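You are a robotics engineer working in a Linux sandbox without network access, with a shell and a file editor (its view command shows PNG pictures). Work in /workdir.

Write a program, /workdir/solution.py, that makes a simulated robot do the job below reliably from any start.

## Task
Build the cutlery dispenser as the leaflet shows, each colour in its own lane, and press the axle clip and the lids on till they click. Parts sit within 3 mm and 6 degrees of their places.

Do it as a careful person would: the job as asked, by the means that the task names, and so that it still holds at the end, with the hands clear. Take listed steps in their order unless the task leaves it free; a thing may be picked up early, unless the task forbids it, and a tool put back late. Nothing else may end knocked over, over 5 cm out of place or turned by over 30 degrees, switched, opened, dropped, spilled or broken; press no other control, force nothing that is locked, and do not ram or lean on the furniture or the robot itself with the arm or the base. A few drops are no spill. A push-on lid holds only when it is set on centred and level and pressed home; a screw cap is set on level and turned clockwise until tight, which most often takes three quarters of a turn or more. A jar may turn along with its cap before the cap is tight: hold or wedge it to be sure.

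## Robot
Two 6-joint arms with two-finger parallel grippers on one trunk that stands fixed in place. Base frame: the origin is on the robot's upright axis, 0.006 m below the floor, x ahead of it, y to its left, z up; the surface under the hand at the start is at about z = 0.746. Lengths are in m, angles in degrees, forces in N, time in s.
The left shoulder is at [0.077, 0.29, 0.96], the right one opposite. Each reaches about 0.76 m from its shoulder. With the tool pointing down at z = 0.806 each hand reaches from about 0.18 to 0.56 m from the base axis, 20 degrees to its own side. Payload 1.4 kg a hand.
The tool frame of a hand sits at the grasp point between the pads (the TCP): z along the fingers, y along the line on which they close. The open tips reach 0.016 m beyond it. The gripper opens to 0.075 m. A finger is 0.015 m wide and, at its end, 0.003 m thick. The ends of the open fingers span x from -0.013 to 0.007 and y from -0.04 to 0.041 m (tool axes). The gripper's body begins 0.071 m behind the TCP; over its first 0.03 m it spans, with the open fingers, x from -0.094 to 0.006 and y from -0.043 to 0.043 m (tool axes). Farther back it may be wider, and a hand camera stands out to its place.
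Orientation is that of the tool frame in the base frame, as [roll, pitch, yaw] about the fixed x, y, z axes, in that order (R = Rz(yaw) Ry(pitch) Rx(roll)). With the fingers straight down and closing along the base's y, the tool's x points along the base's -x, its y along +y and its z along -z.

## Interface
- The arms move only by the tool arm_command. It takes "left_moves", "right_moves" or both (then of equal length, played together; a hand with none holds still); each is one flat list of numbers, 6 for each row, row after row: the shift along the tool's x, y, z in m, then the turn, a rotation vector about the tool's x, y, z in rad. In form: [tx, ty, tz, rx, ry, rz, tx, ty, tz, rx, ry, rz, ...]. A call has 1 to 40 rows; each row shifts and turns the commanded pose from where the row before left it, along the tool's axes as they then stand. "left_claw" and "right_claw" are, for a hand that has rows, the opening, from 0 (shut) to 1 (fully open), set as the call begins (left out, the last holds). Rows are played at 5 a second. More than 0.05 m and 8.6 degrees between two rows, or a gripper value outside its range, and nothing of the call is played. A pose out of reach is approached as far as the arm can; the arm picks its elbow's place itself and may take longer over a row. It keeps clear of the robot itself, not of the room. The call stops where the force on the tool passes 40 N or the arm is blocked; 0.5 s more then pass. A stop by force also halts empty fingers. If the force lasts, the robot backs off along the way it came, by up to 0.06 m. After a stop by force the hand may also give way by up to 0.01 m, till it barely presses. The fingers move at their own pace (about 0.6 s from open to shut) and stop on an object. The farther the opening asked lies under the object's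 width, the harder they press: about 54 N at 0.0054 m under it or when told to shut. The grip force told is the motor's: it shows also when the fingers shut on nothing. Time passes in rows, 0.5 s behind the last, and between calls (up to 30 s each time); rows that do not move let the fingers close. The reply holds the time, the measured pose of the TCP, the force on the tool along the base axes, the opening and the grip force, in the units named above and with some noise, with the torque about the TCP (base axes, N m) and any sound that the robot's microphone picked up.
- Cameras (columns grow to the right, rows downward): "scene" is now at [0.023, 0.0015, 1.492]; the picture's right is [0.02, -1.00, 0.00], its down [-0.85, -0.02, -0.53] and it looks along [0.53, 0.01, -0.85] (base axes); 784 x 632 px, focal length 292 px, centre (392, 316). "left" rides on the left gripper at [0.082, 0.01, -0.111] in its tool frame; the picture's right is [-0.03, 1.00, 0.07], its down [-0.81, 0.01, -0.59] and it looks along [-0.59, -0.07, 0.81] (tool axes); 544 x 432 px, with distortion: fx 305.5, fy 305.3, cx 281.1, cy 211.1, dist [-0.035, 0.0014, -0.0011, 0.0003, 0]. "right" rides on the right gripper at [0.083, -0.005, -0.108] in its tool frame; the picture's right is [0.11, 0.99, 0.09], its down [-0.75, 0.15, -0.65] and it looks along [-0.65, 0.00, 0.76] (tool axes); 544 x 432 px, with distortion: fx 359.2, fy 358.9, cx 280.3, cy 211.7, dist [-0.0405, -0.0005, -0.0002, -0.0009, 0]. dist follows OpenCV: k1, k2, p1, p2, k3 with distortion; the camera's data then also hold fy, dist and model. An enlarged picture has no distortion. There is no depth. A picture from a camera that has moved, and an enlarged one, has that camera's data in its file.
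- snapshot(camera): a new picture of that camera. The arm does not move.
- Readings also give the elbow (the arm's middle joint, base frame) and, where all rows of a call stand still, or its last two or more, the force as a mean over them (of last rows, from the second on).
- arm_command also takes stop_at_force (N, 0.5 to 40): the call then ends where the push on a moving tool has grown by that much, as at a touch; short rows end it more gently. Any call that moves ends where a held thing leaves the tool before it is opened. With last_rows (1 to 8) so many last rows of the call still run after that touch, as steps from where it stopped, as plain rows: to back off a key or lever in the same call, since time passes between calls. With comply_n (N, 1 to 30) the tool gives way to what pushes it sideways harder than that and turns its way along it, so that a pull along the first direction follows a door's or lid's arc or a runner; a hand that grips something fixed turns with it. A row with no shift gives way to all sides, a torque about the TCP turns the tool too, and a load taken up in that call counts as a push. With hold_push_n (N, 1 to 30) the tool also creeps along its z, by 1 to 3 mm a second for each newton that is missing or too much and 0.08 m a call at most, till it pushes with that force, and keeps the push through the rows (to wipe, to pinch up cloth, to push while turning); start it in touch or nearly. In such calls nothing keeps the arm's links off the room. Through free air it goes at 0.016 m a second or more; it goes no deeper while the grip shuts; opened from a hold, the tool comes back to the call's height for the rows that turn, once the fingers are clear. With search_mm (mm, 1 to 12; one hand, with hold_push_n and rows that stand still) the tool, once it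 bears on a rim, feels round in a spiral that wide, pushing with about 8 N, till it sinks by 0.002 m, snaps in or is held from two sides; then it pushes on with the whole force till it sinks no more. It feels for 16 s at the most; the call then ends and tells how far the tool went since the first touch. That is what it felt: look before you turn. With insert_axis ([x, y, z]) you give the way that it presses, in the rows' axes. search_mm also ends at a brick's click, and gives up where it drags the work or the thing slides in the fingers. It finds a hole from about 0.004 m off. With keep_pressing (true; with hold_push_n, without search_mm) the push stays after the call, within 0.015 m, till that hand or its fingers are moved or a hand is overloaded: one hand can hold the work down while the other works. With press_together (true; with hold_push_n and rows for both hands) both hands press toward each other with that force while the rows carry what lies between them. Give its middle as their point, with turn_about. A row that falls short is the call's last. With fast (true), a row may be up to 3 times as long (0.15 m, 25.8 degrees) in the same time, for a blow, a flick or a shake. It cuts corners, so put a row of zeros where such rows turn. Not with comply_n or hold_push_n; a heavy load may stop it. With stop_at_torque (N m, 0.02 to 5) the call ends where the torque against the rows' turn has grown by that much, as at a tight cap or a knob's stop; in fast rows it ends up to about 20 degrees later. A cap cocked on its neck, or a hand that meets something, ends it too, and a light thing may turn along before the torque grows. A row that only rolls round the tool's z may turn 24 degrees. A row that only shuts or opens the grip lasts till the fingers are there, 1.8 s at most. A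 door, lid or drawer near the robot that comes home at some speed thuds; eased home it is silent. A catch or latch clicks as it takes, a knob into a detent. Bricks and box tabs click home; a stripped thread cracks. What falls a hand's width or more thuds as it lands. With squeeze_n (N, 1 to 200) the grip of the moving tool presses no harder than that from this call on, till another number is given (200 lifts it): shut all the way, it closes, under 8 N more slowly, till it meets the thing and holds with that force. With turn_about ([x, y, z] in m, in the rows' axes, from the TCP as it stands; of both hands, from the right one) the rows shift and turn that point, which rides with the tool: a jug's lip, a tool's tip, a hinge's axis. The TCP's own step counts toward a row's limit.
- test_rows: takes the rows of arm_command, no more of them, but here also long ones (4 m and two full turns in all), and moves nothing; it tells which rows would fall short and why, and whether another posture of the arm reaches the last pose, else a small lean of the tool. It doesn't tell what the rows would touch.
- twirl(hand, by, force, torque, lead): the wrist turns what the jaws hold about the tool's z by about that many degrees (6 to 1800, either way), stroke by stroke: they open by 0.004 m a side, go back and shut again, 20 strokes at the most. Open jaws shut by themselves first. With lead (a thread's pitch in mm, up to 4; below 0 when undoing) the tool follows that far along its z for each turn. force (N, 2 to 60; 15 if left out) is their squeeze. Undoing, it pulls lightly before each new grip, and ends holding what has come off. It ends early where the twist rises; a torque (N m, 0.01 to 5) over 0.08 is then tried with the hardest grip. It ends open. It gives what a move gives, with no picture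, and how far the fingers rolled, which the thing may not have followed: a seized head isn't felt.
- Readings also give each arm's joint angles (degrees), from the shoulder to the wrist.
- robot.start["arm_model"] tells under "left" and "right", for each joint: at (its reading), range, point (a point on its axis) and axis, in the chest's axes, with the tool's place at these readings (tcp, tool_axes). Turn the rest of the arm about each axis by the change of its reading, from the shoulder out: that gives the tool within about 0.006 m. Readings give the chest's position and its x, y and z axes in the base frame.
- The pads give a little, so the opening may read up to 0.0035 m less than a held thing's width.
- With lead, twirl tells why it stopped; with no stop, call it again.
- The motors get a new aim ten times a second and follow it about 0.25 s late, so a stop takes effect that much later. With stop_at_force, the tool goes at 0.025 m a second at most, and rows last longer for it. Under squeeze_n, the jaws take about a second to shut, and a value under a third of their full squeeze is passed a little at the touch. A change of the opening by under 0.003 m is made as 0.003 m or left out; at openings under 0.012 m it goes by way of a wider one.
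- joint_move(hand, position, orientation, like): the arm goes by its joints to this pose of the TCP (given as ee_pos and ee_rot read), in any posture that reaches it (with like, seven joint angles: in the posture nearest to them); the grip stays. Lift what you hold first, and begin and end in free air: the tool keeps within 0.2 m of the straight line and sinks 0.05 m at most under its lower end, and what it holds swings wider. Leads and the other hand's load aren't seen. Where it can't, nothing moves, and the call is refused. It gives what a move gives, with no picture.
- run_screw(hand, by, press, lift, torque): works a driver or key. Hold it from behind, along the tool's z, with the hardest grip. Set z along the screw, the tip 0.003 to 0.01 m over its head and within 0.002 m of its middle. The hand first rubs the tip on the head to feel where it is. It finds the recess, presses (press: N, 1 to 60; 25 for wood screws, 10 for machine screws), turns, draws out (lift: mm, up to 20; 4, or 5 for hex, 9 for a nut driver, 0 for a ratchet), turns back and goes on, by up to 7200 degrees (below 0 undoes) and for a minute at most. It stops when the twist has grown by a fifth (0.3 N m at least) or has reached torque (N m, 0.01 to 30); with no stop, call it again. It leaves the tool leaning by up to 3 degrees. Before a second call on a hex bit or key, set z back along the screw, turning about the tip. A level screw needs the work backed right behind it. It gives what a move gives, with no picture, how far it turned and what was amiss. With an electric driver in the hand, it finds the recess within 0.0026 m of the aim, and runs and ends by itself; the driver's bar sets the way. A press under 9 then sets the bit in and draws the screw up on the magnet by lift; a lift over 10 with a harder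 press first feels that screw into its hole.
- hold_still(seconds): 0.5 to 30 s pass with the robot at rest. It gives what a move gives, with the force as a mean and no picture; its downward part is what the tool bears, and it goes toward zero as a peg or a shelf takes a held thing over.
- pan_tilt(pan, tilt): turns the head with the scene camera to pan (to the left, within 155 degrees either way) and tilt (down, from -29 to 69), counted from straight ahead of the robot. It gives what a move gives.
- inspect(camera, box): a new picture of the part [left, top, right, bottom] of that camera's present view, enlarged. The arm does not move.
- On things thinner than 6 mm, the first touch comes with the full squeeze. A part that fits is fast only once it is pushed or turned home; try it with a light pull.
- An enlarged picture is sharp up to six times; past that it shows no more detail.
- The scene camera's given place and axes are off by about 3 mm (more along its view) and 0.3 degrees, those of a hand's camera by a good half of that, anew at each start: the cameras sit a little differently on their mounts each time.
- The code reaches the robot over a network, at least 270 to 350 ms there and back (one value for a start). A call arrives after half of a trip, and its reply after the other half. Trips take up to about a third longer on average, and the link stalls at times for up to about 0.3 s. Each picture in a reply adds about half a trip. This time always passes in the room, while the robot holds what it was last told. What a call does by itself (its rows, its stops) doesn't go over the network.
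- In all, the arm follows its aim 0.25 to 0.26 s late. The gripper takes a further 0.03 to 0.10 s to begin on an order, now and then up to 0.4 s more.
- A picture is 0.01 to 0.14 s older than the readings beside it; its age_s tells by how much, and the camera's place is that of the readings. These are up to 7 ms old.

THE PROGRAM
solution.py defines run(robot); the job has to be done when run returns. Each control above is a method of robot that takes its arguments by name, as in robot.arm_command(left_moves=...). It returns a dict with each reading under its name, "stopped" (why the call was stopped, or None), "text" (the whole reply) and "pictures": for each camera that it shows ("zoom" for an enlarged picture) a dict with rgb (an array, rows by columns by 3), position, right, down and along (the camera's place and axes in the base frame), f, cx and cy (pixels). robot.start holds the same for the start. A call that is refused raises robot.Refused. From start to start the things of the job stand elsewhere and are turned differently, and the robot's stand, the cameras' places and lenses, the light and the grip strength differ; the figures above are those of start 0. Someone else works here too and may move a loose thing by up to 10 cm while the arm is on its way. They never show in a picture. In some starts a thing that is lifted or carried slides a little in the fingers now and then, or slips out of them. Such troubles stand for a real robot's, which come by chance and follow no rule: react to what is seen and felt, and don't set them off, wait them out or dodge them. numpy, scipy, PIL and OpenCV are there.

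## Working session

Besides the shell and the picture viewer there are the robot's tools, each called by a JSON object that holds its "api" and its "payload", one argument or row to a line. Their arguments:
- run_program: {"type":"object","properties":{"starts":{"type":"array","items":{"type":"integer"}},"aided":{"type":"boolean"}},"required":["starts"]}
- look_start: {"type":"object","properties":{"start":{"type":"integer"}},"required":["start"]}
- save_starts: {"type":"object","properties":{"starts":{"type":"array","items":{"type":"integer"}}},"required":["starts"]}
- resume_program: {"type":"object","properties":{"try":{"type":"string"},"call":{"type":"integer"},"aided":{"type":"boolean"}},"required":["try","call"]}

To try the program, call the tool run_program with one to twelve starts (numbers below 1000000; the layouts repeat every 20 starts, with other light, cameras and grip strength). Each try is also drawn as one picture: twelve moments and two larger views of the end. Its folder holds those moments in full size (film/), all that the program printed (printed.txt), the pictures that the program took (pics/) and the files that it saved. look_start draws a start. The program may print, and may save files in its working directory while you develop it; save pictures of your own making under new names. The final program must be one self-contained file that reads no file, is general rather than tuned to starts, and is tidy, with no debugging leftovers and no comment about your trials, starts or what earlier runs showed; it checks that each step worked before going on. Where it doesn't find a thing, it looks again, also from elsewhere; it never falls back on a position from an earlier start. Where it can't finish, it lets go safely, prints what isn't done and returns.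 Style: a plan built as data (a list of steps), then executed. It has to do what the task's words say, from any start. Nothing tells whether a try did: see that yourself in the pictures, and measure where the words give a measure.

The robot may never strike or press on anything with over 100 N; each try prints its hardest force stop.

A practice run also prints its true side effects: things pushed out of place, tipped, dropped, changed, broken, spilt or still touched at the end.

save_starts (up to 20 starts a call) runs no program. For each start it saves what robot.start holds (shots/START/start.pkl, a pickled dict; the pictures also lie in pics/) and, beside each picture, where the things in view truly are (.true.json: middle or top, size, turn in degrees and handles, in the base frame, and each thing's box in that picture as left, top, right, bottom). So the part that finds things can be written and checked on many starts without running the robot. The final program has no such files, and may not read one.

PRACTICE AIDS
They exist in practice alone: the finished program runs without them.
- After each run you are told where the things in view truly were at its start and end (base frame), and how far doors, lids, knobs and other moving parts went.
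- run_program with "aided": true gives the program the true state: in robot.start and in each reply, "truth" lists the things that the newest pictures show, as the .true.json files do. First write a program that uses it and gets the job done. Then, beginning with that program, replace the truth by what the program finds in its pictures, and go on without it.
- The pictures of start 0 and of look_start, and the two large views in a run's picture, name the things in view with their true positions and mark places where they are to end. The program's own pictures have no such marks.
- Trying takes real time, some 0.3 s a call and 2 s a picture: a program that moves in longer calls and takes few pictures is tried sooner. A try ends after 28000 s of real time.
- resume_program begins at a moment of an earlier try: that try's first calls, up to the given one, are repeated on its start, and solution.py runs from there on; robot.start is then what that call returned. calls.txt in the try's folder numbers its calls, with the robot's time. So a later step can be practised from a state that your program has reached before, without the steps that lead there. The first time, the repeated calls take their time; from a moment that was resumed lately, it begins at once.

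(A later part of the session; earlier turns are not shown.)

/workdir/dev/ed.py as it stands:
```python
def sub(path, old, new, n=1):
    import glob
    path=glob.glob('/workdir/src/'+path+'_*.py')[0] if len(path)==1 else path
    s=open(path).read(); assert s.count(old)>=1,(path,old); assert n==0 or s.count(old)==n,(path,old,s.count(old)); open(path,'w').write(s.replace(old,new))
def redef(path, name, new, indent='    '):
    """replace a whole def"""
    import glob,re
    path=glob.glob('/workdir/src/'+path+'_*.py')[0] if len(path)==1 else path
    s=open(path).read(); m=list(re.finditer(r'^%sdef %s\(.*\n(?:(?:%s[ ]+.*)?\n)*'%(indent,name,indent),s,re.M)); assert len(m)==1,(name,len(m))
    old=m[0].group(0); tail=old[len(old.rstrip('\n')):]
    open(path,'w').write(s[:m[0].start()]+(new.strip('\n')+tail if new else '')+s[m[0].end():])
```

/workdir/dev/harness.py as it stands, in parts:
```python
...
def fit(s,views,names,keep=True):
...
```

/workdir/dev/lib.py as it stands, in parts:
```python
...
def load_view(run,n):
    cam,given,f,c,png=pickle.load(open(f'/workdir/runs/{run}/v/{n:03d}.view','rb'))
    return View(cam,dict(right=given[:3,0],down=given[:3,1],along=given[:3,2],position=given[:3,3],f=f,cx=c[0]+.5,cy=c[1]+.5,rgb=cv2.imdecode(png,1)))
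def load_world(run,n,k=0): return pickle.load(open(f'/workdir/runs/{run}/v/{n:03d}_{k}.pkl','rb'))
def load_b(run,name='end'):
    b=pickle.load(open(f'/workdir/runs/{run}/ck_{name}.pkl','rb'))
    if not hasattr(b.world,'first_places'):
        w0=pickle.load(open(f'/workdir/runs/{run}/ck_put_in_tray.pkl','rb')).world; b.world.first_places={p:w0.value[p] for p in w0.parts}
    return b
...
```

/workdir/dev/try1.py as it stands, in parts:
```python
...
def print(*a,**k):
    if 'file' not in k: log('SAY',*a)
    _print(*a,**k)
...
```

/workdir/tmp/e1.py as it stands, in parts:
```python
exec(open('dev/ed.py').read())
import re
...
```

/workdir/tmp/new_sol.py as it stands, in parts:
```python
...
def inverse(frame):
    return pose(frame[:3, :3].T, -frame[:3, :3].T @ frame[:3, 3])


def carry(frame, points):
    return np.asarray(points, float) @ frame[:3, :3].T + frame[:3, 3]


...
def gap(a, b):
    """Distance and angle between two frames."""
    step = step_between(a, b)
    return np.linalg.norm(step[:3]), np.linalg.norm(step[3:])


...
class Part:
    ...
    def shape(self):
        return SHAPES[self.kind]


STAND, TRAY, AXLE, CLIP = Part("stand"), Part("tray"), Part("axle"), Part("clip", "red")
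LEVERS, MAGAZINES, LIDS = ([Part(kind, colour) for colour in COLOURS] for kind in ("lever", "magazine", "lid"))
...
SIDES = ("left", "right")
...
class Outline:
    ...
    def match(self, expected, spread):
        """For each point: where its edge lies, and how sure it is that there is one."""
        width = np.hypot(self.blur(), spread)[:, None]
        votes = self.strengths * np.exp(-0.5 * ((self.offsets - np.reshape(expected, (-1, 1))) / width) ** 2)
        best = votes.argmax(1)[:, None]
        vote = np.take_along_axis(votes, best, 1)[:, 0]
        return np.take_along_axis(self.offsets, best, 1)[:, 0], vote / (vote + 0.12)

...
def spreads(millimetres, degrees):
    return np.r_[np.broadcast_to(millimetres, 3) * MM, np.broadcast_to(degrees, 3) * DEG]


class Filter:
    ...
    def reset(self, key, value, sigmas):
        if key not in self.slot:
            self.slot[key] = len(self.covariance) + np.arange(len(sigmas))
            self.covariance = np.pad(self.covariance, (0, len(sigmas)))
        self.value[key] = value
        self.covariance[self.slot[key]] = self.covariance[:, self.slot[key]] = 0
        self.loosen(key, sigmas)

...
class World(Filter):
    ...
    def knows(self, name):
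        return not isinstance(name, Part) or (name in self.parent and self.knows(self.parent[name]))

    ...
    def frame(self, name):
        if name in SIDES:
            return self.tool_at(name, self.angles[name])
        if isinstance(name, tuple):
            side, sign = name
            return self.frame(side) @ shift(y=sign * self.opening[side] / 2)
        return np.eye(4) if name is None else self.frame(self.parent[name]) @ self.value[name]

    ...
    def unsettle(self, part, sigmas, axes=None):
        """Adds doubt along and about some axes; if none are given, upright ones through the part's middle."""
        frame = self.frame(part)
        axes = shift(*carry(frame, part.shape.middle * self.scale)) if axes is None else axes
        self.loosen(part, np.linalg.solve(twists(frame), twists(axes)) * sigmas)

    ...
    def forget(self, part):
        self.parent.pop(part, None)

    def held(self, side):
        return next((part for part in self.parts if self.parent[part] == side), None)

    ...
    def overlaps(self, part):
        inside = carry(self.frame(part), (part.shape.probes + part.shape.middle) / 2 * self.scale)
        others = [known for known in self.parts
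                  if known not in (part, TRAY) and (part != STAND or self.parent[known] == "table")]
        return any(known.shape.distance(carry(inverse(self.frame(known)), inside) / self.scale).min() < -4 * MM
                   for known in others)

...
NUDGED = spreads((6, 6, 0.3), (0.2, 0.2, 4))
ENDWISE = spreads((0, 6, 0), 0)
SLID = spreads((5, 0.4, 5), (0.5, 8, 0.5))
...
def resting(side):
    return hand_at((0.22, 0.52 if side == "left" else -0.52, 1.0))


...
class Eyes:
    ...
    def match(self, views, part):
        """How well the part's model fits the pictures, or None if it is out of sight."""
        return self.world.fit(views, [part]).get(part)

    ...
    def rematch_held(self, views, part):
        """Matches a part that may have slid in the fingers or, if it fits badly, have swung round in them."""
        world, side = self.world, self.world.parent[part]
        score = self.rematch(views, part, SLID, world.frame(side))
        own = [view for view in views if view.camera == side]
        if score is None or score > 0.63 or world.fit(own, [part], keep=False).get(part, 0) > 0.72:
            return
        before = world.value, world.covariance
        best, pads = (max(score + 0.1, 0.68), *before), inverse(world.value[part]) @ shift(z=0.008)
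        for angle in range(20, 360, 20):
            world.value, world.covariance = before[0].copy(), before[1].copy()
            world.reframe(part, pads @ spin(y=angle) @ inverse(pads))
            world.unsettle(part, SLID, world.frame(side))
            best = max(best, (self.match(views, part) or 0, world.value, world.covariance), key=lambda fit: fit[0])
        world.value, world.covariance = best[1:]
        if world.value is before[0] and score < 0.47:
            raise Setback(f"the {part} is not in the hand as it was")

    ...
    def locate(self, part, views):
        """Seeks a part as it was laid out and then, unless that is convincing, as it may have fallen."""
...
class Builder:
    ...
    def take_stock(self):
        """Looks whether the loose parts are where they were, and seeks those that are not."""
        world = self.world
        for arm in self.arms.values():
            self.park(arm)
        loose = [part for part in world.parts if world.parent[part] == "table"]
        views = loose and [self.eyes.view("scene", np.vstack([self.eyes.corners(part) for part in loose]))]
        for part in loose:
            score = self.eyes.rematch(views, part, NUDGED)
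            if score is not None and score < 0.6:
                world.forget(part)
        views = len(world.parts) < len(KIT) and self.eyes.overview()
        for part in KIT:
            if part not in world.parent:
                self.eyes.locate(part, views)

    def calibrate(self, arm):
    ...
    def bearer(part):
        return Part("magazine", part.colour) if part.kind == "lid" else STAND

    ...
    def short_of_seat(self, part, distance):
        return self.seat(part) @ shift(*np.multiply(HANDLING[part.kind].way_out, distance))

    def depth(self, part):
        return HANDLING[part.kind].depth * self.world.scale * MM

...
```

{"api": "run_program", "payload": {
  "starts": [101,104,106,108,109,110,111,112]
}}

```text
start 101: the program ran to its end; ended at 1489 s after 834 calls; force stops 0; side effects: none; picture: runs/041_start101/film.png
truly, at the start (base frame, m): dispenser stand middle [0.599, 0.009, 0.788], turned -88.0 degrees; catch tray middle [0.344, -0.311, 0.768], turned 96.0 degrees; green lever middle [0.375, 0.253, 0.773], turned -80.0 degrees; green magazine middle [0.569, 0.266, 0.812], turned -87.0 degrees; orange lever middle [0.394, 0.179, 0.773], turned -74.0 degrees; orange magazine middle [0.554, 0.365, 0.812], turned -82.0 degrees; blue lever middle [0.367, 0.366, 0.773], turned -78.0 degrees; blue magazine middle [0.561, 0.193, 0.812], turned 93.0 degrees; lever axle middle [0.405, -0.327, 0.774], turned -177.0 degrees; green magazine lid middle [0.526, -0.422, 0.765], turned 93.0 degrees; orange magazine lid middle [0.538, -0.344, 0.765], turned 101.0 degrees; blue magazine lid middle [0.527, -0.227, 0.765], turned 88.0 degrees; axle clip middle [0.345, -0.438, 0.778], turned 93.0 degrees; axle board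 middle [0.47, -0.323, 0.762], turned -87.0 degrees; magazine board middle [0.491, 0.273, 0.756], turned -87.0 degrees
truly, at the end (base frame, m): dispenser stand middle [0.599, 0.009, 0.788], turned -88.0 degrees; catch tray middle [0.484, -0.006, 0.767], turned -87.0 degrees; green lever middle [0.519, 0.064, 0.823], turned -88.0 degrees; green magazine middle [0.652, 0.069, 0.862], turned -88.0 degrees; orange lever middle [0.522, -0.003, 0.823], turned -87.0 degrees; orange magazine middle [0.656, 0.002, 0.862], turned -87.0 degrees; blue lever middle [0.525, -0.071, 0.823], turned -87.0 degrees; blue magazine middle [0.659, -0.066, 0.862], turned 93.0 degrees; lever axle middle [0.539, -0.003, 0.814], turned -178.0 degrees; green magazine lid middle [0.652, 0.069, 0.919], turned -88.0 degrees; orange magazine lid middle [0.656, 0.002, 0.919], turned 93.0 degrees; blue magazine lid middle [0.659, -0.066, 0.919], turned 93.0 degrees; axle clip middle [0.535, 0.11, 0.827], turned 92.0 degrees; axle board middle [0.47, -0.323, 0.762], turned -87.0 degrees
truly, parts that move: brown carton left bottom flap turns from 90 (shut) to 0 (open) degrees: 0 at the start, 0 to 0 on the way, 0 at the end
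put in the blue lever: the left arm was stopped: stopped in row 9 (left hand): the held thing left the tool; the commanded pose is now the measured one
The dispenser is built.

start 104: the program ran to its end; ended at 1293 s after 643 calls; force stops 0; side effects: none; picture: runs/041_start104/film.png
truly, at the start (base frame, m): dispenser stand middle [0.625, -0.034, 0.778], turned -96.0 degrees; catch tray middle [0.337, -0.259, 0.76], turned 88.0 degrees; green lever middle [0.434, 0.347, 0.765], turned -100.0 degrees; green magazine middle [0.606, 0.308, 0.801], turned 79.0 degrees; orange lever middle [0.422, 0.243, 0.765], turned -127.0 degrees; orange magazine middle [0.583, 0.244, 0.801], turned 87.0 degrees; blue lever middle [0.411, 0.175, 0.765], turned -89.0 degrees; blue magazine middle [0.577, 0.17, 0.801], turned 83.0 degrees; lever axle middle [0.398, -0.288, 0.765], turned 178.0 degrees; green magazine lid middle [0.521, -0.218, 0.757], turned 89.0 degrees; orange magazine lid middle [0.507, -0.299, 0.757], turned 83.0 degrees; blue magazine lid middle [0.524, -0.375, 0.757], turned 85.0 degrees; axle clip middle [0.33, -0.365, 0.769], turned 91.0 degrees; axle board middle [0.458, -0.29, 0.754], turned -92.0 degrees; magazine board middle [0.528, 0.244, 0.749], turned -101.0 degrees
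truly, at the end (base frame, m): dispenser stand middle [0.625, -0.034, 0.778], turned -96.0 degrees; catch tray middle [0.518, -0.032, 0.759], turned 84.0 degrees; green lever middle [0.56, 0.027, 0.811], turned -96.0 degrees; green magazine middle [0.683, 0.013, 0.847], turned 84.0 degrees; orange lever middle [0.554, -0.035, 0.811], turned -96.0 degrees; orange magazine middle [0.677, -0.049, 0.847], turned 84.0 degrees; blue lever middle [0.547, -0.097, 0.811], turned -96.0 degrees; blue magazine middle [0.67, -0.11, 0.847], turned 84.0 degrees; lever axle middle [0.569, -0.037, 0.802], turned 174.0 degrees; green magazine lid middle [0.683, 0.013, 0.899], turned -96.0 degrees; orange magazine lid middle [0.677, -0.049, 0.899], turned 84.0 degrees; blue magazine lid middle [0.67, -0.11, 0.899], turned 84.0 degrees; axle clip middle [0.581, 0.066, 0.815], turned 85.0 degrees; axle board middle [0.458, -0.29, 0.754], turned -92.0 degrees
truly, parts that move: brown carton front bottom flap turns from 90 (shut) to 0 (open) degrees: 0 at the start, 0 to 0 on the way, 0 at the end; brown carton left bottom flap turns from 90 (shut) to 0 (open) degrees: 0 at the start, 0 to 0 on the way, 0 at the end
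The dispenser is built.

start 106: the program ran to its end; ended at 1183 s after 626 calls; force stops 0; side effects: none; picture: runs/041_start106/film.png
truly, at the start (base frame, m): dispenser stand middle [0.573, 0.056, 0.776], turned -85.0 degrees; catch tray middle [0.387, -0.194, 0.756], turned 85.0 degrees; green lever middle [0.388, 0.263, 0.763], turned -74.0 degrees; green magazine middle [0.553, 0.25, 0.801], turned -74.0 degrees; orange lever middle [0.382, 0.397, 0.763], turned -66.0 degrees; orange magazine middle [0.548, 0.413, 0.801], turned -95.0 degrees; blue lever middle [0.389, 0.323, 0.763], turned -73.0 degrees; blue magazine middle [0.537, 0.337, 0.801], turned 86.0 degrees; lever axle middle [0.45, -0.229, 0.762], turned 175.0 degrees; green magazine lid middle [0.575, -0.319, 0.753], turned -104.0 degrees; orange magazine lid middle [0.582, -0.241, 0.753], turned 85.0 degrees; blue magazine lid middle [0.578, -0.169, 0.753], turned -97.0 degrees; axle clip middle [0.368, -0.313, 0.766], turned -80.0 degrees; magazine board middle [0.498, 0.337, 0.745], turned -86.0 degrees; axle board middle [0.515, -0.235, 0.75], turned -95.0 degrees
truly, at the end (base frame, m): dispenser stand middle [0.573, 0.056, 0.776], turned -85.0 degrees; catch tray middle [0.458, 0.036, 0.755], turned 95.0 degrees; green lever middle [0.491, 0.107, 0.812], turned -84.0 degrees; green magazine middle [0.625, 0.119, 0.851], turned -85.0 degrees; orange lever middle [0.497, 0.04, 0.812], turned -84.0 degrees; orange magazine middle [0.631, 0.051, 0.851], turned -85.0 degrees; blue lever middle [0.503, -0.028, 0.812], turned -85.0 degrees; blue magazine middle [0.636, -0.017, 0.851], turned 95.0 degrees; lever axle middle [0.515, 0.041, 0.803], turned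 -175.0 degrees; green magazine lid middle [0.625, 0.119, 0.907], turned 95.0 degrees; orange magazine lid middle [0.631, 0.051, 0.907], turned 95.0 degrees; blue magazine lid middle [0.636, -0.017, 0.907], turned -85.0 degrees; axle clip middle [0.504, 0.153, 0.816], turned -85.0 degrees; magazine board middle [0.498, 0.337, 0.745], turned -86.0 degrees
The dispenser is built.

start 108: the program ran to its end; ended at 1320 s after 685 calls; force stops 0; side effects: none; picture: runs/041_start108/film.png
truly, at the start (base frame, m): dispenser stand middle [0.56, -0.012, 0.783], turned -96.0 degrees; catch tray middle [0.37, -0.242, 0.764], turned 87.0 degrees; green lever middle [0.41, 0.348, 0.771], turned -90.0 degrees; green magazine middle [0.591, 0.219, 0.807], turned 94.0 degrees; orange lever middle [0.432, 0.271, 0.771], turned -69.0 degrees; orange magazine middle [0.602, 0.388, 0.807], turned -69.0 degrees; blue lever middle [0.429, 0.184, 0.771], turned -79.0 degrees; blue magazine middle [0.605, 0.308, 0.807], turned -83.0 degrees; lever axle middle [0.43, -0.273, 0.77], turned 177.0 degrees; green magazine lid middle [0.564, -0.21, 0.761], turned 82.0 degrees; orange magazine lid middle [0.556, -0.362, 0.761], turned 86.0 degrees; blue magazine lid middle [0.542, -0.29, 0.761], turned -92.0 degrees; axle clip middle [0.358, -0.349, 0.773], turned 91.0 degrees; magazine board middle [0.534, 0.297, 0.754], turned -84.0 degrees; axle board middle [0.491, -0.276, 0.758], turned -93.0 degrees
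truly, at the end (base frame, m): dispenser stand middle [0.56, -0.011, 0.783], turned -96.0 degrees; catch tray middle [0.453, -0.008, 0.763], turned -96.0 degrees; green lever middle [0.494, 0.05, 0.816], turned -96.0 degrees; green magazine middle [0.619, 0.037, 0.852], turned 84.0 degrees; orange lever middle [0.488, -0.012, 0.816], turned -96.0 degrees; orange magazine middle [0.612, -0.025, 0.852], turned -96.0 degrees; blue lever middle [0.481, -0.075, 0.816], turned -96.0 degrees; blue magazine middle [0.605, -0.088, 0.852], turned 84.0 degrees; lever axle middle [0.504, -0.014, 0.807], turned 174.0 degrees; green magazine lid middle [0.619, 0.037, 0.905], turned 84.0 degrees; orange magazine lid middle [0.612, -0.025, 0.905], turned 84.0 degrees; blue magazine lid middle [0.605, -0.088, 0.905], turned -96.0 degrees; axle clip middle [0.515, 0.09, 0.819], turned 83.0 degrees; axle board middle [0.491, -0.276, 0.758], turned -93.0 degrees
put in the blue magazine: the left arm does not reach
The dispenser is built.

start 109: the program ran to its end; ended at 1335 s after 677 calls; force stops 0; side effects: none; picture: runs/041_start109/film.png
truly, at the start (base frame, m): dispenser stand middle [0.576, 0.054, 0.791], turned -100.0 degrees; catch tray middle [0.36, -0.279, 0.77], turned 102.0 degrees; green lever middle [0.424, 0.333, 0.776], turned -94.0 degrees; green magazine middle [0.578, 0.418, 0.817], turned -99.0 degrees; orange lever middle [0.419, 0.262, 0.776], turned -72.0 degrees; orange magazine middle [0.567, 0.249, 0.817], turned 94.0 degrees; blue lever middle [0.408, 0.409, 0.776], turned -93.0 degrees; blue magazine middle [0.581, 0.333, 0.817], turned 89.0 degrees; lever axle middle [0.435, -0.291, 0.776], turned -170.0 degrees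; green magazine lid middle [0.539, -0.18, 0.766], turned 96.0 degrees; orange magazine lid middle [0.577, -0.359, 0.766], turned 99.0 degrees; blue magazine lid middle [0.565, -0.28, 0.766], turned 95.0 degrees; axle clip middle [0.387, -0.415, 0.78], turned -80.0 degrees; axle board middle [0.502, -0.279, 0.763], turned -80.0 degrees; magazine board middle [0.52, 0.334, 0.757], turned -91.0 degrees
truly, at the end (base frame, m): dispenser stand middle [0.576, 0.054, 0.791], turned -100.0 degrees; catch tray middle [0.453, 0.065, 0.768], turned -100.0 degrees; green lever middle [0.508, 0.128, 0.828], turned -100.0 degrees; green magazine middle [0.646, 0.103, 0.869], turned -100.0 degrees; orange lever middle [0.496, 0.058, 0.828], turned -100.0 degrees; orange magazine middle [0.634, 0.033, 0.869], turned 80.0 degrees; blue lever middle [0.483, -0.012, 0.828], turned -100.0 degrees; blue magazine middle [0.621, -0.037, 0.869], turned 80.0 degrees; lever axle middle [0.514, 0.055, 0.818], turned 170.0 degrees; green magazine lid middle [0.646, 0.103, 0.928], turned -100.0 degrees; orange magazine lid middle [0.634, 0.033, 0.928], turned -100.0 degrees; blue magazine lid middle [0.621, -0.037, 0.928], turned 79.0 degrees; axle clip middle [0.534, 0.171, 0.832], turned -99.0 degrees; magazine board middle [0.52, 0.334, 0.757], turned -91.0 degrees; axle board middle [0.502, -0.278, 0.763], turned -80.0 degrees
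The dispenser is built.

start 110: the program ran to its end; ended at 600 s after 333 calls; force stops 0; side effects: none; picture: runs/041_start110/film.png
truly, at the start (base frame, m): dispenser stand middle [0.601, 0.034, 0.785], turned -96.0 degrees; catch tray middle [0.341, -0.248, 0.766], turned 86.0 degrees; green lever middle [0.406, 0.406, 0.773], turned -89.0 degrees; green magazine middle [0.602, 0.337, 0.81], turned 83.0 degrees; orange lever middle [0.414, 0.303, 0.773], turned -94.0 degrees; orange magazine middle [0.6, 0.243, 0.81], turned -86.0 degrees; blue lever middle [0.416, 0.247, 0.773], turned -94.0 degrees; blue magazine middle [0.598, 0.395, 0.81], turned 83.0 degrees; lever axle middle [0.404, -0.278, 0.772], turned 178.0 degrees; green magazine lid middle [0.517, -0.286, 0.763], turned -103.0 degrees; orange magazine lid middle [0.528, -0.215, 0.763], turned -104.0 degrees; blue magazine lid middle [0.516, -0.369, 0.763], turned 90.0 degrees; axle clip middle [0.331, -0.361, 0.776], turned 91.0 degrees; axle board middle [0.467, -0.28, 0.76], turned -92.0 degrees; magazine board middle [0.53, 0.321, 0.756], turned -86.0 degrees
truly, at the end (base frame, m): dispenser stand middle [0.601, 0.036, 0.785], turned -96.0 degrees; catch tray middle [0.489, 0.039, 0.765], turned 84.0 degrees; green lever middle [0.534, 0.099, 0.82], turned -97.0 degrees; green magazine middle [0.603, 0.337, 0.81], turned 83.0 degrees; orange lever middle [0.526, 0.035, 0.82], turned -97.0 degrees; orange magazine middle [0.601, 0.243, 0.81], turned -86.0 degrees; blue lever middle [0.519, -0.031, 0.82], turned -97.0 degrees; blue magazine middle [0.599, 0.395, 0.81], turned 83.0 degrees; lever axle middle [0.543, 0.033, 0.811], turned 174.0 degrees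; green magazine lid middle [0.517, -0.286, 0.763], turned -103.0 degrees; orange magazine lid middle [0.528, -0.215, 0.763], turned -104.0 degrees; blue magazine lid middle [0.516, -0.369, 0.763], turned 90.0 degrees; axle clip middle [0.331, -0.361, 0.776], turned 91.0 degrees; axle board middle [0.467, -0.28, 0.76], turned -92.0 degrees; magazine board middle [0.531, 0.321, 0.756], turned -86.0 degrees
thread the axle: the axle is not in its place
thread the axle: no grip serves for the axle
thread the axle: no grip serves for the axle
thread the axle: no grip serves for the axle
thread the axle: no grip serves for the axle
thread the axle: no grip serves for the axle
Not done: thread the axle; snap on the clip; put in the blue magazine; put in the orange magazine; put in the green magazine; press on the green lid; press on the orange lid; press on the blue lid; confirm the tray

start 111: the program ran to its end; ended at 1200 s after 634 calls; force stops 0; side effects: none; picture: runs/041_start111/film.png
truly, at the start (base frame, m): dispenser stand middle [0.545, 0.01, 0.781], turned -96.0 degrees; catch tray middle [0.409, -0.197, 0.763], turned 65.0 degrees; green lever middle [0.415, 0.21, 0.769], turned -83.0 degrees; green magazine middle [0.562, 0.401, 0.805], turned -89.0 degrees; orange lever middle [0.372, 0.359, 0.769], turned -76.0 degrees; orange magazine middle [0.589, 0.32, 0.805], turned -92.0 degrees; blue lever middle [0.385, 0.287, 0.769], turned -76.0 degrees; blue magazine middle [0.589, 0.233, 0.805], turned 93.0 degrees; lever axle middle [0.453, -0.247, 0.769], turned 155.0 degrees; green magazine lid middle [0.567, -0.302, 0.76], turned 69.0 degrees; orange magazine lid middle [0.534, -0.36, 0.76], turned 68.0 degrees; blue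 magazine lid middle [0.586, -0.223, 0.76], turned -119.0 degrees; axle clip middle [0.356, -0.31, 0.772], turned -116.0 degrees; axle board middle [0.507, -0.272, 0.757], turned -115.0 degrees; magazine board middle [0.508, 0.306, 0.753], turned -76.0 degrees
truly, at the end (base frame, m): dispenser stand middle [0.545, 0.01, 0.781], turned -96.0 degrees; catch tray middle [0.438, 0.011, 0.762], turned 84.0 degrees; green lever middle [0.48, 0.069, 0.814], turned -96.0 degrees; green magazine middle [0.602, 0.057, 0.85], turned -96.0 degrees; orange lever middle [0.474, 0.008, 0.814], turned -96.0 degrees; orange magazine middle [0.596, -0.004, 0.85], turned -96.0 degrees; blue lever middle [0.468, -0.054, 0.814], turned -96.0 degrees; blue magazine middle [0.59, -0.067, 0.85], turned 84.0 degrees; lever axle middle [0.49, 0.007, 0.806], turned 174.0 degrees; green magazine lid middle [0.602, 0.057, 0.901], turned -96.0 degrees; orange magazine lid middle [0.596, -0.004, 0.901], turned 84.0 degrees; blue magazine lid middle [0.59, -0.067, 0.901], turned -96.0 degrees; axle clip middle [0.5, 0.109, 0.818], turned -96.0 degrees; magazine board middle [0.509, 0.307, 0.753], turned -76.0 degrees
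The dispenser is built.

start 112: the program ran to its end; ended at 1247 s after 650 calls; force stops 0; side effects: none; picture: runs/041_start112/film.png
truly, at the start (base frame, m): dispenser stand middle [0.54, 0.071, 0.781], turned -77.0 degrees; catch tray middle [0.376, -0.207, 0.761], turned 88.0 degrees; green lever middle [0.363, 0.379, 0.767], turned -96.0 degrees; green magazine middle [0.545, 0.349, 0.806], turned 95.0 degrees; orange lever middle [0.375, 0.275, 0.767], turned -76.0 degrees; orange magazine middle [0.536, 0.436, 0.806], turned 97.0 degrees; blue lever middle [0.378, 0.448, 0.767], turned -102.0 degrees; blue magazine middle [0.538, 0.283, 0.806], turned -84.0 degrees; lever axle middle [0.441, -0.238, 0.767], turned 178.0 degrees; green magazine lid middle [0.574, -0.337, 0.758], turned -91.0 degrees; orange magazine lid middle [0.56, -0.156, 0.758], turned -101.0 degrees; blue magazine lid middle [0.556, -0.235, 0.758], turned 78.0 degrees; axle clip middle [0.371, -0.343, 0.772], turned 88.0 degrees; magazine board middle [0.486, 0.362, 0.75], turned -93.0 degrees; axle board middle [0.505, -0.24, 0.755], turned -92.0 degrees
truly, at the end (base frame, m): dispenser stand middle [0.539, 0.075, 0.781], turned -77.0 degrees; catch tray middle [0.429, 0.04, 0.76], turned -77.0 degrees; green lever middle [0.452, 0.114, 0.817], turned -77.0 degrees; green magazine middle [0.582, 0.144, 0.855], turned 103.0 degrees; orange lever middle [0.467, 0.049, 0.817], turned -78.0 degrees; orange magazine middle [0.597, 0.078, 0.855], turned 103.0 degrees; blue lever middle [0.482, -0.017, 0.817], turned -77.0 degrees; blue magazine middle [0.611, 0.013, 0.855], turned -77.0 degrees; lever axle middle [0.484, 0.053, 0.808], turned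 -167.0 degrees; green magazine lid middle [0.582, 0.144, 0.912], turned 103.0 degrees; orange magazine lid middle [0.597, 0.078, 0.912], turned -77.0 degrees; blue magazine lid middle [0.611, 0.013, 0.912], turned 103.0 degrees; axle clip middle [0.459, 0.162, 0.821], turned 101.0 degrees; magazine board middle [0.487, 0.363, 0.75], turned -93.0 degrees
The dispenser is built.
```

```bash
cd /workdir && ./st 041; W=200 ./lg 041_start110 560 600 | tail -50
```

```text
== 041_start101
 67 tray; 160 lev; 248 lev; 327 lev; 383 TEXT ['stopped in row 9 (left hand): the held thing left the tool; the commanded pose is now the measured; 384 ! the left arm was stopped: stopped in row 9 (left hand): the held thing left the tool; the commanded pos; 416 HO; 514 axle; 681 clip; 851 mag; 930 mag;1008 mag;1089 lid;1129 HO;1244 lid;1362 lid;1487 SAY The dispenser is built.;1487 end;
== 041_start104
 75 tray; 146 lev; 249 lev; 316 lev; 423 axle; 571 clip; 699 mag; 789 mag; 876 mag; 954 lid; 990 HO;1097 lid;1186 lid;1291 SAY The dispenser is built.;1291 end;
== 041_start106
 64 tray; 122 lev; 202 lev; 267 lev; 352 axle; 491 clip; 573 mag; 651 mag; 738 mag; 830 lid; 870 HO; 984 lid;1066 lid;1182 SAY The dispenser is built.;1182 end;
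== 041_start108
 67 tray; 139 lev; 238 lev; 318 lev; 415 axle; 571 clip; 652 mag; 750 ! the left arm does not reach; 754 HO; 846 mag; 931 mag;1009 lid;1108 lid;1229 lid;1318 SAY The dispenser is built.;1318 end;
== 041_start109
 71 tray; 146 lev; 227 lev; 299 lev; 397 axle; 562 clip; 692 mag; 780 mag; 868 mag; 953 lid; 999 HO;1102 lid;1129 HO;1237 lid;1332 SAY The dispenser is built.;1332 end;
== 041_start110
 66 tray; 153 lev; 240 lev; 308 lev; 422 axle; 588 ! the axle is not in its place; 591 ! no grip serves for the axle; 591 ! no grip serves for the axle; 591 ! no grip serves for the axle; 591 ! no grip serves for the axle; 591 ! no grip serves for the axle; 600 ! thread the axle; snap on the clip; put in the blue magazine; put in the orange magazine; put in the gre; 600 end;
== 041_start111
 66 tray; 122 lev; 214 lev; 289 lev; 379 axle; 503 clip; 581 mag; 656 mag; 782 mag; 857 lid; 895 HO;1008 lid;1098 lid;1198 SAY The dispenser is built.;1198 end;
== 041_start112
 67 tray; 135 lev; 203 lev; 281 lev; 379 axle; 552 clip; 640 mag; 722 mag; 809 mag; 891 lid; 926 HO;1037 lid;1125 lid;1245 SAY The dispenser is built.;1245 end;
 580 fit #141 axle 0.74 (r0.70/15) d4.1 a2.5
 580 fit #141 axle 0.58 (r0.56/22) d3.0 a1.8
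 580 fit #141 axle 0.58 (r0.48/39) d5.1 a3.8
 580 fit #141 axle 0.43 (s0.44/26 r0.13/71) d0.0 a0.0
 580 fit #141 axle 0.45 (s0.56/63 r0.15/70) d0.0 a0.0
 580 fit #141 axle 0.22 (s0.02/56 r0.17/82) d0.0 a0.0
 580 fit #141 axle 0.27 (s0.00/12 r0.15/89) d0.0 a0.0
 580 fit #141 axle 0.49 (r0.19/97) d0.0 a0.0
 580 fit #141 axle 0.54 (r0.38/75) d0.1 a10.3
 580 fit #141 axle 0.40 (r0.19/89) d0.0 a0.0
 580 fit #141 axle 0.35 (r0.20/99) d0.0 a0.0
 580 fit #141 axle 0.44 (r0.25/61) d0.0 a0.0
 580 fit #141 axle 0.38 (r0.21/63) d0.0 a0.0
 580 fit #141 axle 0.31 (s0.25/67 r0.19/55) d0.0 a0.0
 580 fit #141 axle 0.01 (s0.05/146 r0.14/49) d0.0 a0.0
 580 fit #141 axle 0.16 (s0.03/208 r0.27/44) d0.0 a0.0
 580 fit #141 axle 0.19 (s0.03/213 r0.36/46) d0.0 a0.0
 580 watch [-1 4.9 -6.7 -16.8 0.7 0.2] sd [0.5 3.5 1.4 4.9 1 0.7]
 580 let_go right stand
 584 mv r 3 T0 F [-6 -3 2] [-1.2 4.4 -6.7 -16.8 0.8 0.2]
 584 push r [0 0 0] F [-6.4, -3.2, 2.2] tip [528.2 -87.1 813.1] rot [-0.1 0 0.1] [-1.2 4.4 -6.7 -16.8 0.8 0.2]
 586 fingers (np.float64(0.029256916293144766),) 0.0294 0.1
 586 check right axle
 588 mv r 5 F [1 0 0] 
 588 fit #143 stand 0.82 (r0.84/412) d1.8 a0.2, orange le 0.77, blue leve 0.70
 588 fit #143 axle 0.77 (r0.77/25) d1.2 a0.5
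 588 fit #143 axle 0.79 (r0.78/25) d1.4 a0.9
 588 found axle [-0.1 3.6 -7.2 -16.4 0.8 0.4]
 588 SEATED axle False [-0.1 3.6 -7.2 -16.4 0.8 0.4] 
 588 SAY thread the axle: the axle is not in its place
 588 recover
 591 mv r 6 T0 F [2 0 -2] 
 591 thread axle
 591 SAY thread the axle: no grip serves for the axle
 591 recover
 591 thread axle
 591 SAY thread the axle: no grip serves for the axle
 591 recover
 591 thread axle
 591 SAY thread the axle: no grip serves for the axle
 591 recover
 591 thread axle
 591 SAY thread the axle: no grip serves for the axle
 591 recover
 591 thread axle
 591 SAY thread the axle: no grip serves for the axle
 591 recover
 600 mv r 19 F [2 -2 0] 
 600 SAY Not done: thread the axle; snap on the clip; put in the blue magazine; put in the orange magazine; put in the green magazine; press on the green lid; press on the orange lid; press on the blu
 600 CHECKPOINT end call 333
```

```bash
cd /workdir && W=170 ./lg 041_start110 530 580 | head -62; ./vw 041_start110 3 520 139 141 142
```

```text
 530 fingers (np.float64(0.01795196576269207),) 0.0177 0.1
 532 mv r 5 F [1 0 -2] 
 532 grasp axle right 1.1 grip([0 -12 -7] z[0 0.71 -0.71] c2.2)
 540 mv l 21 F [0 0 -2] 
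 543 mv r 9 F [0 0 1] 
 543 fit #134 stand 0.83 (r0.84/330) d1.5 a0.2, orange li 0.84, green mag 0.21
 543 fit #134 axle 0.72 (r0.72/53) d2.0 a0.6
 543 fit #134 axle 0.76 (r0.75/52) d5.9 a1.2
 546 mv r 2 F [-4 0 0] 
 546 fit #135 stand 0.85 (r0.85/274) d0.9 a0.1, orange li 0.82, green mag 0.21
 546 fit #135 axle 0.75 (r0.77/48) d1.1 a0.1
 546 fit #135 axle 0.78 (r0.79/48) d3.4 a0.8
 548 mv r 4 F [0 0 1] 
 548 fit #136 axle 0.82 (r0.82/34) d0.6 a0.1
 551 mv r 2 F [-3 0 1] 
 552 mv r 2 F [-2 0 2] 
 554 mv r 2 F [2 1 -2] 
 554 settled 0.71
 554 close_on right axle grip([0 -12 -7] z[0 0.71 -0.71] c2.2)
 555 fingers (0, 200) 0.0164 60.1
 555 slide_in right axle -0.0030
 557 mv r 4 T0 F [1 -1 -2] [0.9 -109.1 -0.4 -0.3 -0.5 0.1]
 559 mv r 4 T0 F [-2 0 0] [0.5 -91.3 -2.4 0 0 0.2]
 561 mv r 4 T0 F [3 0 -2] [0.2 -75.2 -0.7 0.1 -0.1 0.1]
 561 fit #137 stand 0.80 (s0.81/1340 r0.80/293) d0.2 a0.0, green lev 0.87, orange le 0.88
 561 fit #137 axle 0.83 (s0.83/84 r0.75/15) d2.8 a1.1
 561 fit #137 axle 0.84 (s0.84/85 r0.78/15) d2.6 a1.3
 561 watch [-0.5 -76.6 0.2 0.9 0.1 0.4] sd [0.4 0.5 0.4 0.9 0.9 0.6]
 565 mv r 4 T0 F [0 -1 -2] [-0.4 -60.1 2.3 0.6 -0.1 0.1]
 567 mv r 4 T0 F [-6 0 0] [-0.7 -44.1 0.3 0.3 0 0.1]
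 569 mv r 4 T0 F [-5 -1 0] [-0.3 -28.1 0.6 0.2 -0.1 0.3]
 569 fit #139 stand 0.81 (s0.81/1547 r0.82/327) d0.0 a0.0, green lev 0.88, orange le 0.88
 569 fit #139 axle 0.79 (s0.79/42 r0.76/14) d0.9 a0.2
 569 fit #139 axle 0.80 (s0.77/42 r0.77/14) d1.1 a0.7
 569 watch [0.1 -28.1 1.4 0.3 -0.4 0.4] sd [0.3 0.4 0.3 0.7 0.9 0.5]
 573 mv r 4 T0 F [-6 -1 2] [0.5 -11.1 0.6 0.4 -0.1 0.4]
 575 mv r 4 T0 F [-7 -4 1] [0.2 0.1 0 0.3 0.2 0.2]
 576 mv r 2 T0 F [-6 -6 2] [-0.2 0.9 0.3 0.2 0.3 0.1]
 578 mv r 2 T1 F [-4 -7 5] [-0.4 1.3 0.4 0.2 0.3 0.1]
 580 mv r 2 T2 F [-3 -6 3] [-1.5 3.7 0.4 -0.1 0.5 -0.1]
 580 fit #141 stand 0.76 (s0.79/1501 r0.71/344) d2.2 a0.3, green lev 0.85, orange le 0.87
 580 fit #141 axle 0.62 (s0.58/27 r0.67/14) d0.3 a0.8
 580 fit #141 axle 0.62 (s0.51/31 r0.72/14) d1.9 a0.4
 580 fit #141 axle 0.74 (r0.70/15) d4.1 a2.5
 580 fit #141 axle 0.58 (r0.56/22) d3.0 a1.8
 580 fit #141 axle 0.58 (r0.48/39) d5.1 a3.8
 580 fit #141 axle 0.43 (s0.44/26 r0.13/71) d0.0 a0.0
 580 fit #141 axle 0.45 (s0.56/63 r0.15/70) d0.0 a0.0
 580 fit #141 axle 0.22 (s0.02/56 r0.17/82) d0.0 a0.0
 580 fit #141 axle 0.27 (s0.00/12 r0.15/89) d0.0 a0.0
 580 fit #141 axle 0.49 (r0.19/97) d0.0 a0.0
 580 fit #141 axle 0.54 (r0.38/75) d0.1 a10.3
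 580 fit #141 axle 0.40 (r0.19/89) d0.0 a0.0
 580 fit #141 axle 0.35 (r0.20/99) d0.0 a0.0
 580 fit #141 axle 0.44 (r0.25/61) d0.0 a0.0
 580 fit #141 axle 0.38 (r0.21/63) d0.0 a0.0
 580 fit #141 axle 0.31 (s0.25/67 r0.19/55) d0.0 a0.0
 580 fit #141 axle 0.01 (s0.05/146 r0.14/49) d0.0 a0.0
 580 fit #141 axle 0.16 (s0.03/208 r0.27/44) d0.0 a0.0
 580 fit #141 axle 0.19 (s0.03/213 r0.36/46) d0.0 a0.0
 580 watch [-1 4.9 -6.7 -16.8 0.7 0.2] sd [0.5 3.5 1.4 4.9 1 0.7]
 580 let_go right stand
```

View /workdir/tmp/m.jpg

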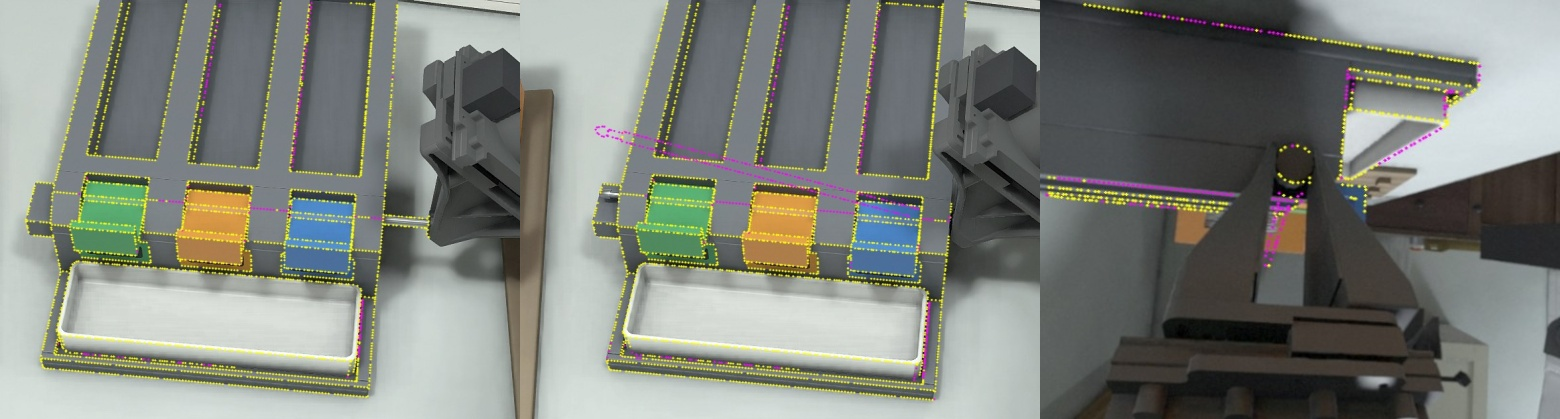

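```bash
cd /workdir && cat > tmp/e2.py <<'E'
exec(open('dev/ed.py').read())
sub('g','''            best = max(best, (self.match(views, part) or 0, world.value, world.covariance), key=lambda fit: fit[0])''',
'''            swung = self.match(views, part) or 0
            if swung > best[0] and not world.overlaps(part):
                best = swung, world.value, world.covariance''')
redef('d','place','''
    def place(self, part, frame, sigmas, carrier="table"):
        self.parent[part] = carrier
        self.reset(part, inverse(self.frame(carrier)) @ frame, np.zeros(6))
        self.unsettle(part, sigmas)
''')
sub('h','''            if part not in world.parent:
                self.eyes.locate(part, views)
''','''            if part not in world.parent and part in self.turned and world.knows(self.bearer(part)):
                self.seek_in_seat(part)
            if part not in world.parent:
                self.eyes.locate(part, views)

    def seek_in_seat(self, part):
        """Looks whether a part that got lost in handling sits in its seat, wholly or partly."""
        world = self.world
        frames = [self.short_of_seat(part, distance) for distance in np.arange(0, 0.7 * self.depth(part), 0.004)]
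        view = self.eyes.view("scene", np.vstack([carry(frame, part.shape.bounds * world.scale) for frame in frames]))

        def credit(frame):
            world.place(part, frame, IN_SEAT, self.bearer(part))
            return world.credit(view, part)

        if credit(max(frames, key=credit)) > 0.65:
            self.eyes.match([view], part)
        else:
            world.forget(part)
''')
sub('d','ENDWISE =','IN_SEAT = spreads((0.5, 1.5, 0.3), 0.2)\nENDWISE =')
E
python3 tmp/e2.py; cat dev/lib.py | head -40; grep -A6 'snap_on clip' runs/04[01]*/log.txt | grep 'axle 0' | sed -E 's/ +/ /g' | cut -c1-120 | awk 'NR%2==1'
```

```text
import os,glob,pickle,time,json,sys
os.environ['OPENBLAS_NUM_THREADS']='1'
for _f in sorted(glob.glob('/workdir/src/*.py')): exec(compile(open(_f).read(),_f,'exec'))
np.set_printoptions(precision=2,suppress=True,linewidth=170)
exec(open('/workdir/dev/common.py').read())
sys.modules['sol']=sys.modules[__name__]
def load_view(run,n):
    cam,given,f,c,png=pickle.load(open(f'/workdir/runs/{run}/v/{n:03d}.view','rb'))
    return View(cam,dict(right=given[:3,0],down=given[:3,1],along=given[:3,2],position=given[:3,3],f=f,cx=c[0]+.5,cy=c[1]+.5,rgb=cv2.imdecode(png,1)))
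def load_world(run,n,k=0): return pickle.load(open(f'/workdir/runs/{run}/v/{n:03d}_{k}.pkl','rb'))
def load_b(run,name='end'):
    b=pickle.load(open(f'/workdir/runs/{run}/ck_{name}.pkl','rb'))
    if not hasattr(b.world,'first_places'):
        w0=pickle.load(open(f'/workdir/runs/{run}/ck_put_in_tray.pkl','rb')).world; b.world.first_places={p:w0.value[p] for p in w0.parts}
    return b
def why(b,side,part,grip,frames):
    w,pl=b.world,b.planner; q=w.posture(side,np.array(frames)@grip.tool(w)); sl=w.chain[side].slack(q)
    if sl.min()<-50: return 'far'
    obs={p:(p.shape,w.enlarged(w.frame(p))) for p in w.parts if p!=part}; obs['ped']=PEDESTAL,pose(); obs.update({k.kind+"rest":(RESTS[k.kind],w.enlarged(f)) for k,f in w.laid_out.items() if k.kind in RESTS})
    S=w.arm_solids(side,q,grip.opening(w))
    c=sorted([(round(float(o.clearance(s,np.linalg.inv(f)@fr,.03).min())*1000,1),str(n)[-10:],str(k)) for n,(s,fr) in S.items() for k,(o,f) in obs.items() if not(k=='ped' and s is LIMBS[1])]+[(round(float(pl.room([v],[]))*1000,1),str(n)[-10:],'table') for n,v in S.items()])
    return 'slack %s q%s %s'%(sl.round(),(q[sl.argmin()]/DEG).round(),c[:2])
def nm(h): return '%s%.0f/%.0f%s%s(%.1f)'%(h.side[0],h.grip.corner[0,3],math.degrees(math.acos(-h.grip.corner[2,2])),'m' if h.grip.cost==6 else '','+' if h.likeness[0,0]>0 else '-',h.cost)
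def ways(b,p,n=14):
    w,pl=b.world,b.planner; fr=[w.frame(p),raised(w.frame(p),.04)]
    takes=pl.holds(p,fr,HANDLING[p.kind].any_grips); puts=pl.holds(p,b.seating(p,0))
    print(p,w.frame(p)[:3,3],round(heading(w.frame(p))),w.frame(p)[2,:3]); print(' takes',len(takes),*map(nm,takes[:n])); print(' puts',len(puts),*map(nm,puts[:n])); return takes,puts
runs/040_start100/log.txt- 568 fit #144 axle 0.75 (s0.65/37 r0.80/33) d0.1 a0.3
runs/040_start102/log.txt- 557 fit #140 axle 0.82 (s0.77/42 r0.80/32) d0.2 a0.0
runs/040_start103/log.txt- 524 fit #138 axle 0.73 (s0.69/44 r0.72/35) d0.1 a0.2
runs/040_start105/log.txt- 524 fit #135 axle 0.73 (s0.71/47 r0.73/34) d0.1 a0.2
runs/040_start107/log.txt- 607 fit #158 axle 0.81 (s0.78/43 r0.80/28) d0.0 a0.0
runs/040_start116/log.txt- 597 fit #139 axle 0.78 (s0.79/43 r0.75/30) d0.1 a0.0
runs/040_start118/log.txt- 580 fit #139 axle 0.72 (s0.72/49 r0.70/33) d0.1 a0.1
runs/040_start119/log.txt- 536 fit #139 axle 0.75 (s0.73/37 r0.71/31) d0.1 a0.1
runs/041_start101/log.txt- 681 fit #207 axle 0.73 (s0.65/39 r0.77/28) d0.1 a0.0
runs/041_start104/log.txt- 571 fit #128 axle 0.66 (s0.69/36 r0.61/29) d0.1 a0.6
runs/041_start106/log.txt- 491 fit #127 axle 0.76 (s0.78/36 r0.71/35) d0.0 a0.0
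runs/041_start108/log.txt- 571 fit #136 axle 0.74 (s0.73/43 r0.74/30) d0.1 a0.1
runs/041_start109/log.txt- 562 fit #142 axle 0.76 (s0.78/40 r0.69/34) d0.1 a0.1
runs/041_start111/log.txt- 503 fit #126 axle 0.78 (s0.76/33 r0.75/33) d0.1 a0.1
runs/041_start112/log.txt- 552 fit #141 axle 0.71 (s0.57/47 r0.76/33) d0.2 a0.3
```

```bash
cd /workdir && cat > dev/sis.py <<'E'
exec(open('/workdir/dev/lib.py').read())
import collections
res=collections.defaultdict(list)
for d in sorted(glob.glob('runs/04[01]*'))[::int(sys.argv[1])]:
    run=os.path.basename(d); b=load_b(run)
    ns=[]
    for f in sorted(glob.glob(d+'/v/*_0.pkl')):
        n=int(os.path.basename(f)[:3]); names,w=load_world(run,n)
        if names==[STAND] and n>25 and w.first_places and not any(w.held(s) for s in SIDES) and all(gap(w.frame(s),resting(s))[0]<.06 for s in SIDES): ns.append(n)
    for n in ns[::3]:
        v=load_view(run,n)
        if v.camera!='scene': continue
        for p in (TRAY,LEVERS[1],AXLE,CLIP,MAGAZINES[1],LIDS[0]):
            _,w=load_world(run,n); b.world=w; w.fit([v],[STAND])
            if p.kind=='lid' and w.parent[b.bearer(p)]!=STAND: continue
            there=w.parent.get(p)==b.bearer(p)
            sc=[]
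            for dist in np.arange(0,.7*b.depth(p),.004):
                w.place(p,b.short_of_seat(p,dist),IN_SEAT,b.bearer(p)); sc.append(w.credit(v,p))
            res[p.kind,there].append((round(float(max(sc)),2),int(np.argmax(sc))))
for k in sorted(res): print(k,sorted(res[k],reverse=not k[1])[:12],len(res[k]))
E
time python3 dev/sis.py 2
```

```text
('axle', False) [(0.29, 36), (0.28, 21), (0.27, 0), (0.26, 18), (0.25, 36), (0.25, 5), (0.25, 0), (0.24, 23), (0.23, 23), (0.23, 5), (0.23, 4), (0.22, 3)] 25
('axle', True) [(0.45, 0), (0.53, 0), (0.56, 0), (0.57, 0), (0.57, 0), (0.58, 0), (0.61, 0), (0.61, 0), (0.61, 0), (0.61, 0), (0.63, 0), (0.63, 0)] 24
('clip', False) [(0.13, 0), (0.12, 0), (0.12, 0), (0.11, 0), (0.11, 0), (0.1, 2), (0.1, 1), (0.1, 0), (0.1, 0), (0.09, 2), (0.09, 2), (0.09, 1)] 30
('clip', True) [(0.77, 0), (0.77, 1), (0.79, 0), (0.8, 0), (0.8, 2), (0.81, 0), (0.82, 0), (0.83, 1), (0.84, 0), (0.84, 0), (0.85, 0), (0.85, 0)] 19
('lever', False) [(0.29, 0), (0.23, 0), (0.22, 3), (0.22, 0), (0.21, 3), (0.21, 3), (0.19, 0), (0.16, 3)] 8
('lever', True) [(0.73, 0), (0.74, 0), (0.74, 0), (0.77, 0), (0.78, 0), (0.79, 0), (0.79, 0), (0.79, 1), (0.81, 0), (0.81, 0), (0.81, 0), (0.82, 0)] 41
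('lid', False) [(0.5, 0), (0.45, 0), (0.31, 0)] 3
('lid', True) [(0.49, 0), (0.53, 0), (0.55, 0), (0.57, 0), (0.64, 1), (0.81, 0), (0.82, 0), (0.85, 0)] 8
('magazine', False) [(0.12, 0), (0.12, 0), (0.12, 0), (0.11, 1), (0.11, 0), (0.11, 0), (0.11, 0), (0.11, 0), (0.1, 0), (0.09, 3), (0.09, 3), (0.09, 3)] 36
('magazine', True) [(0.7, 0), (0.71, 1), (0.72, 0), (0.73, 0), (0.74, 0), (0.77, 0), (0.77, 0), (0.78, 0), (0.78, 0), (0.79, 0), (0.79, 1), (0.81, 0)] 13
('tray', False) [(0.46, 0), (0.43, 0), (0.42, 0), (0.42, 0), (0.4, 0), (0.39, 0)] 6
('tray', True) [(0.73, 0), (0.74, 0), (0.79, 0), (0.8, 0), (0.81, 0), (0.82, 0), (0.82, 0), (0.82, 0), (0.82, 0), (0.82, 0), (0.83, 0), (0.83, 0)] 43
real	2m4.585s
user	2m4.109s
sys	0m0.372s
```

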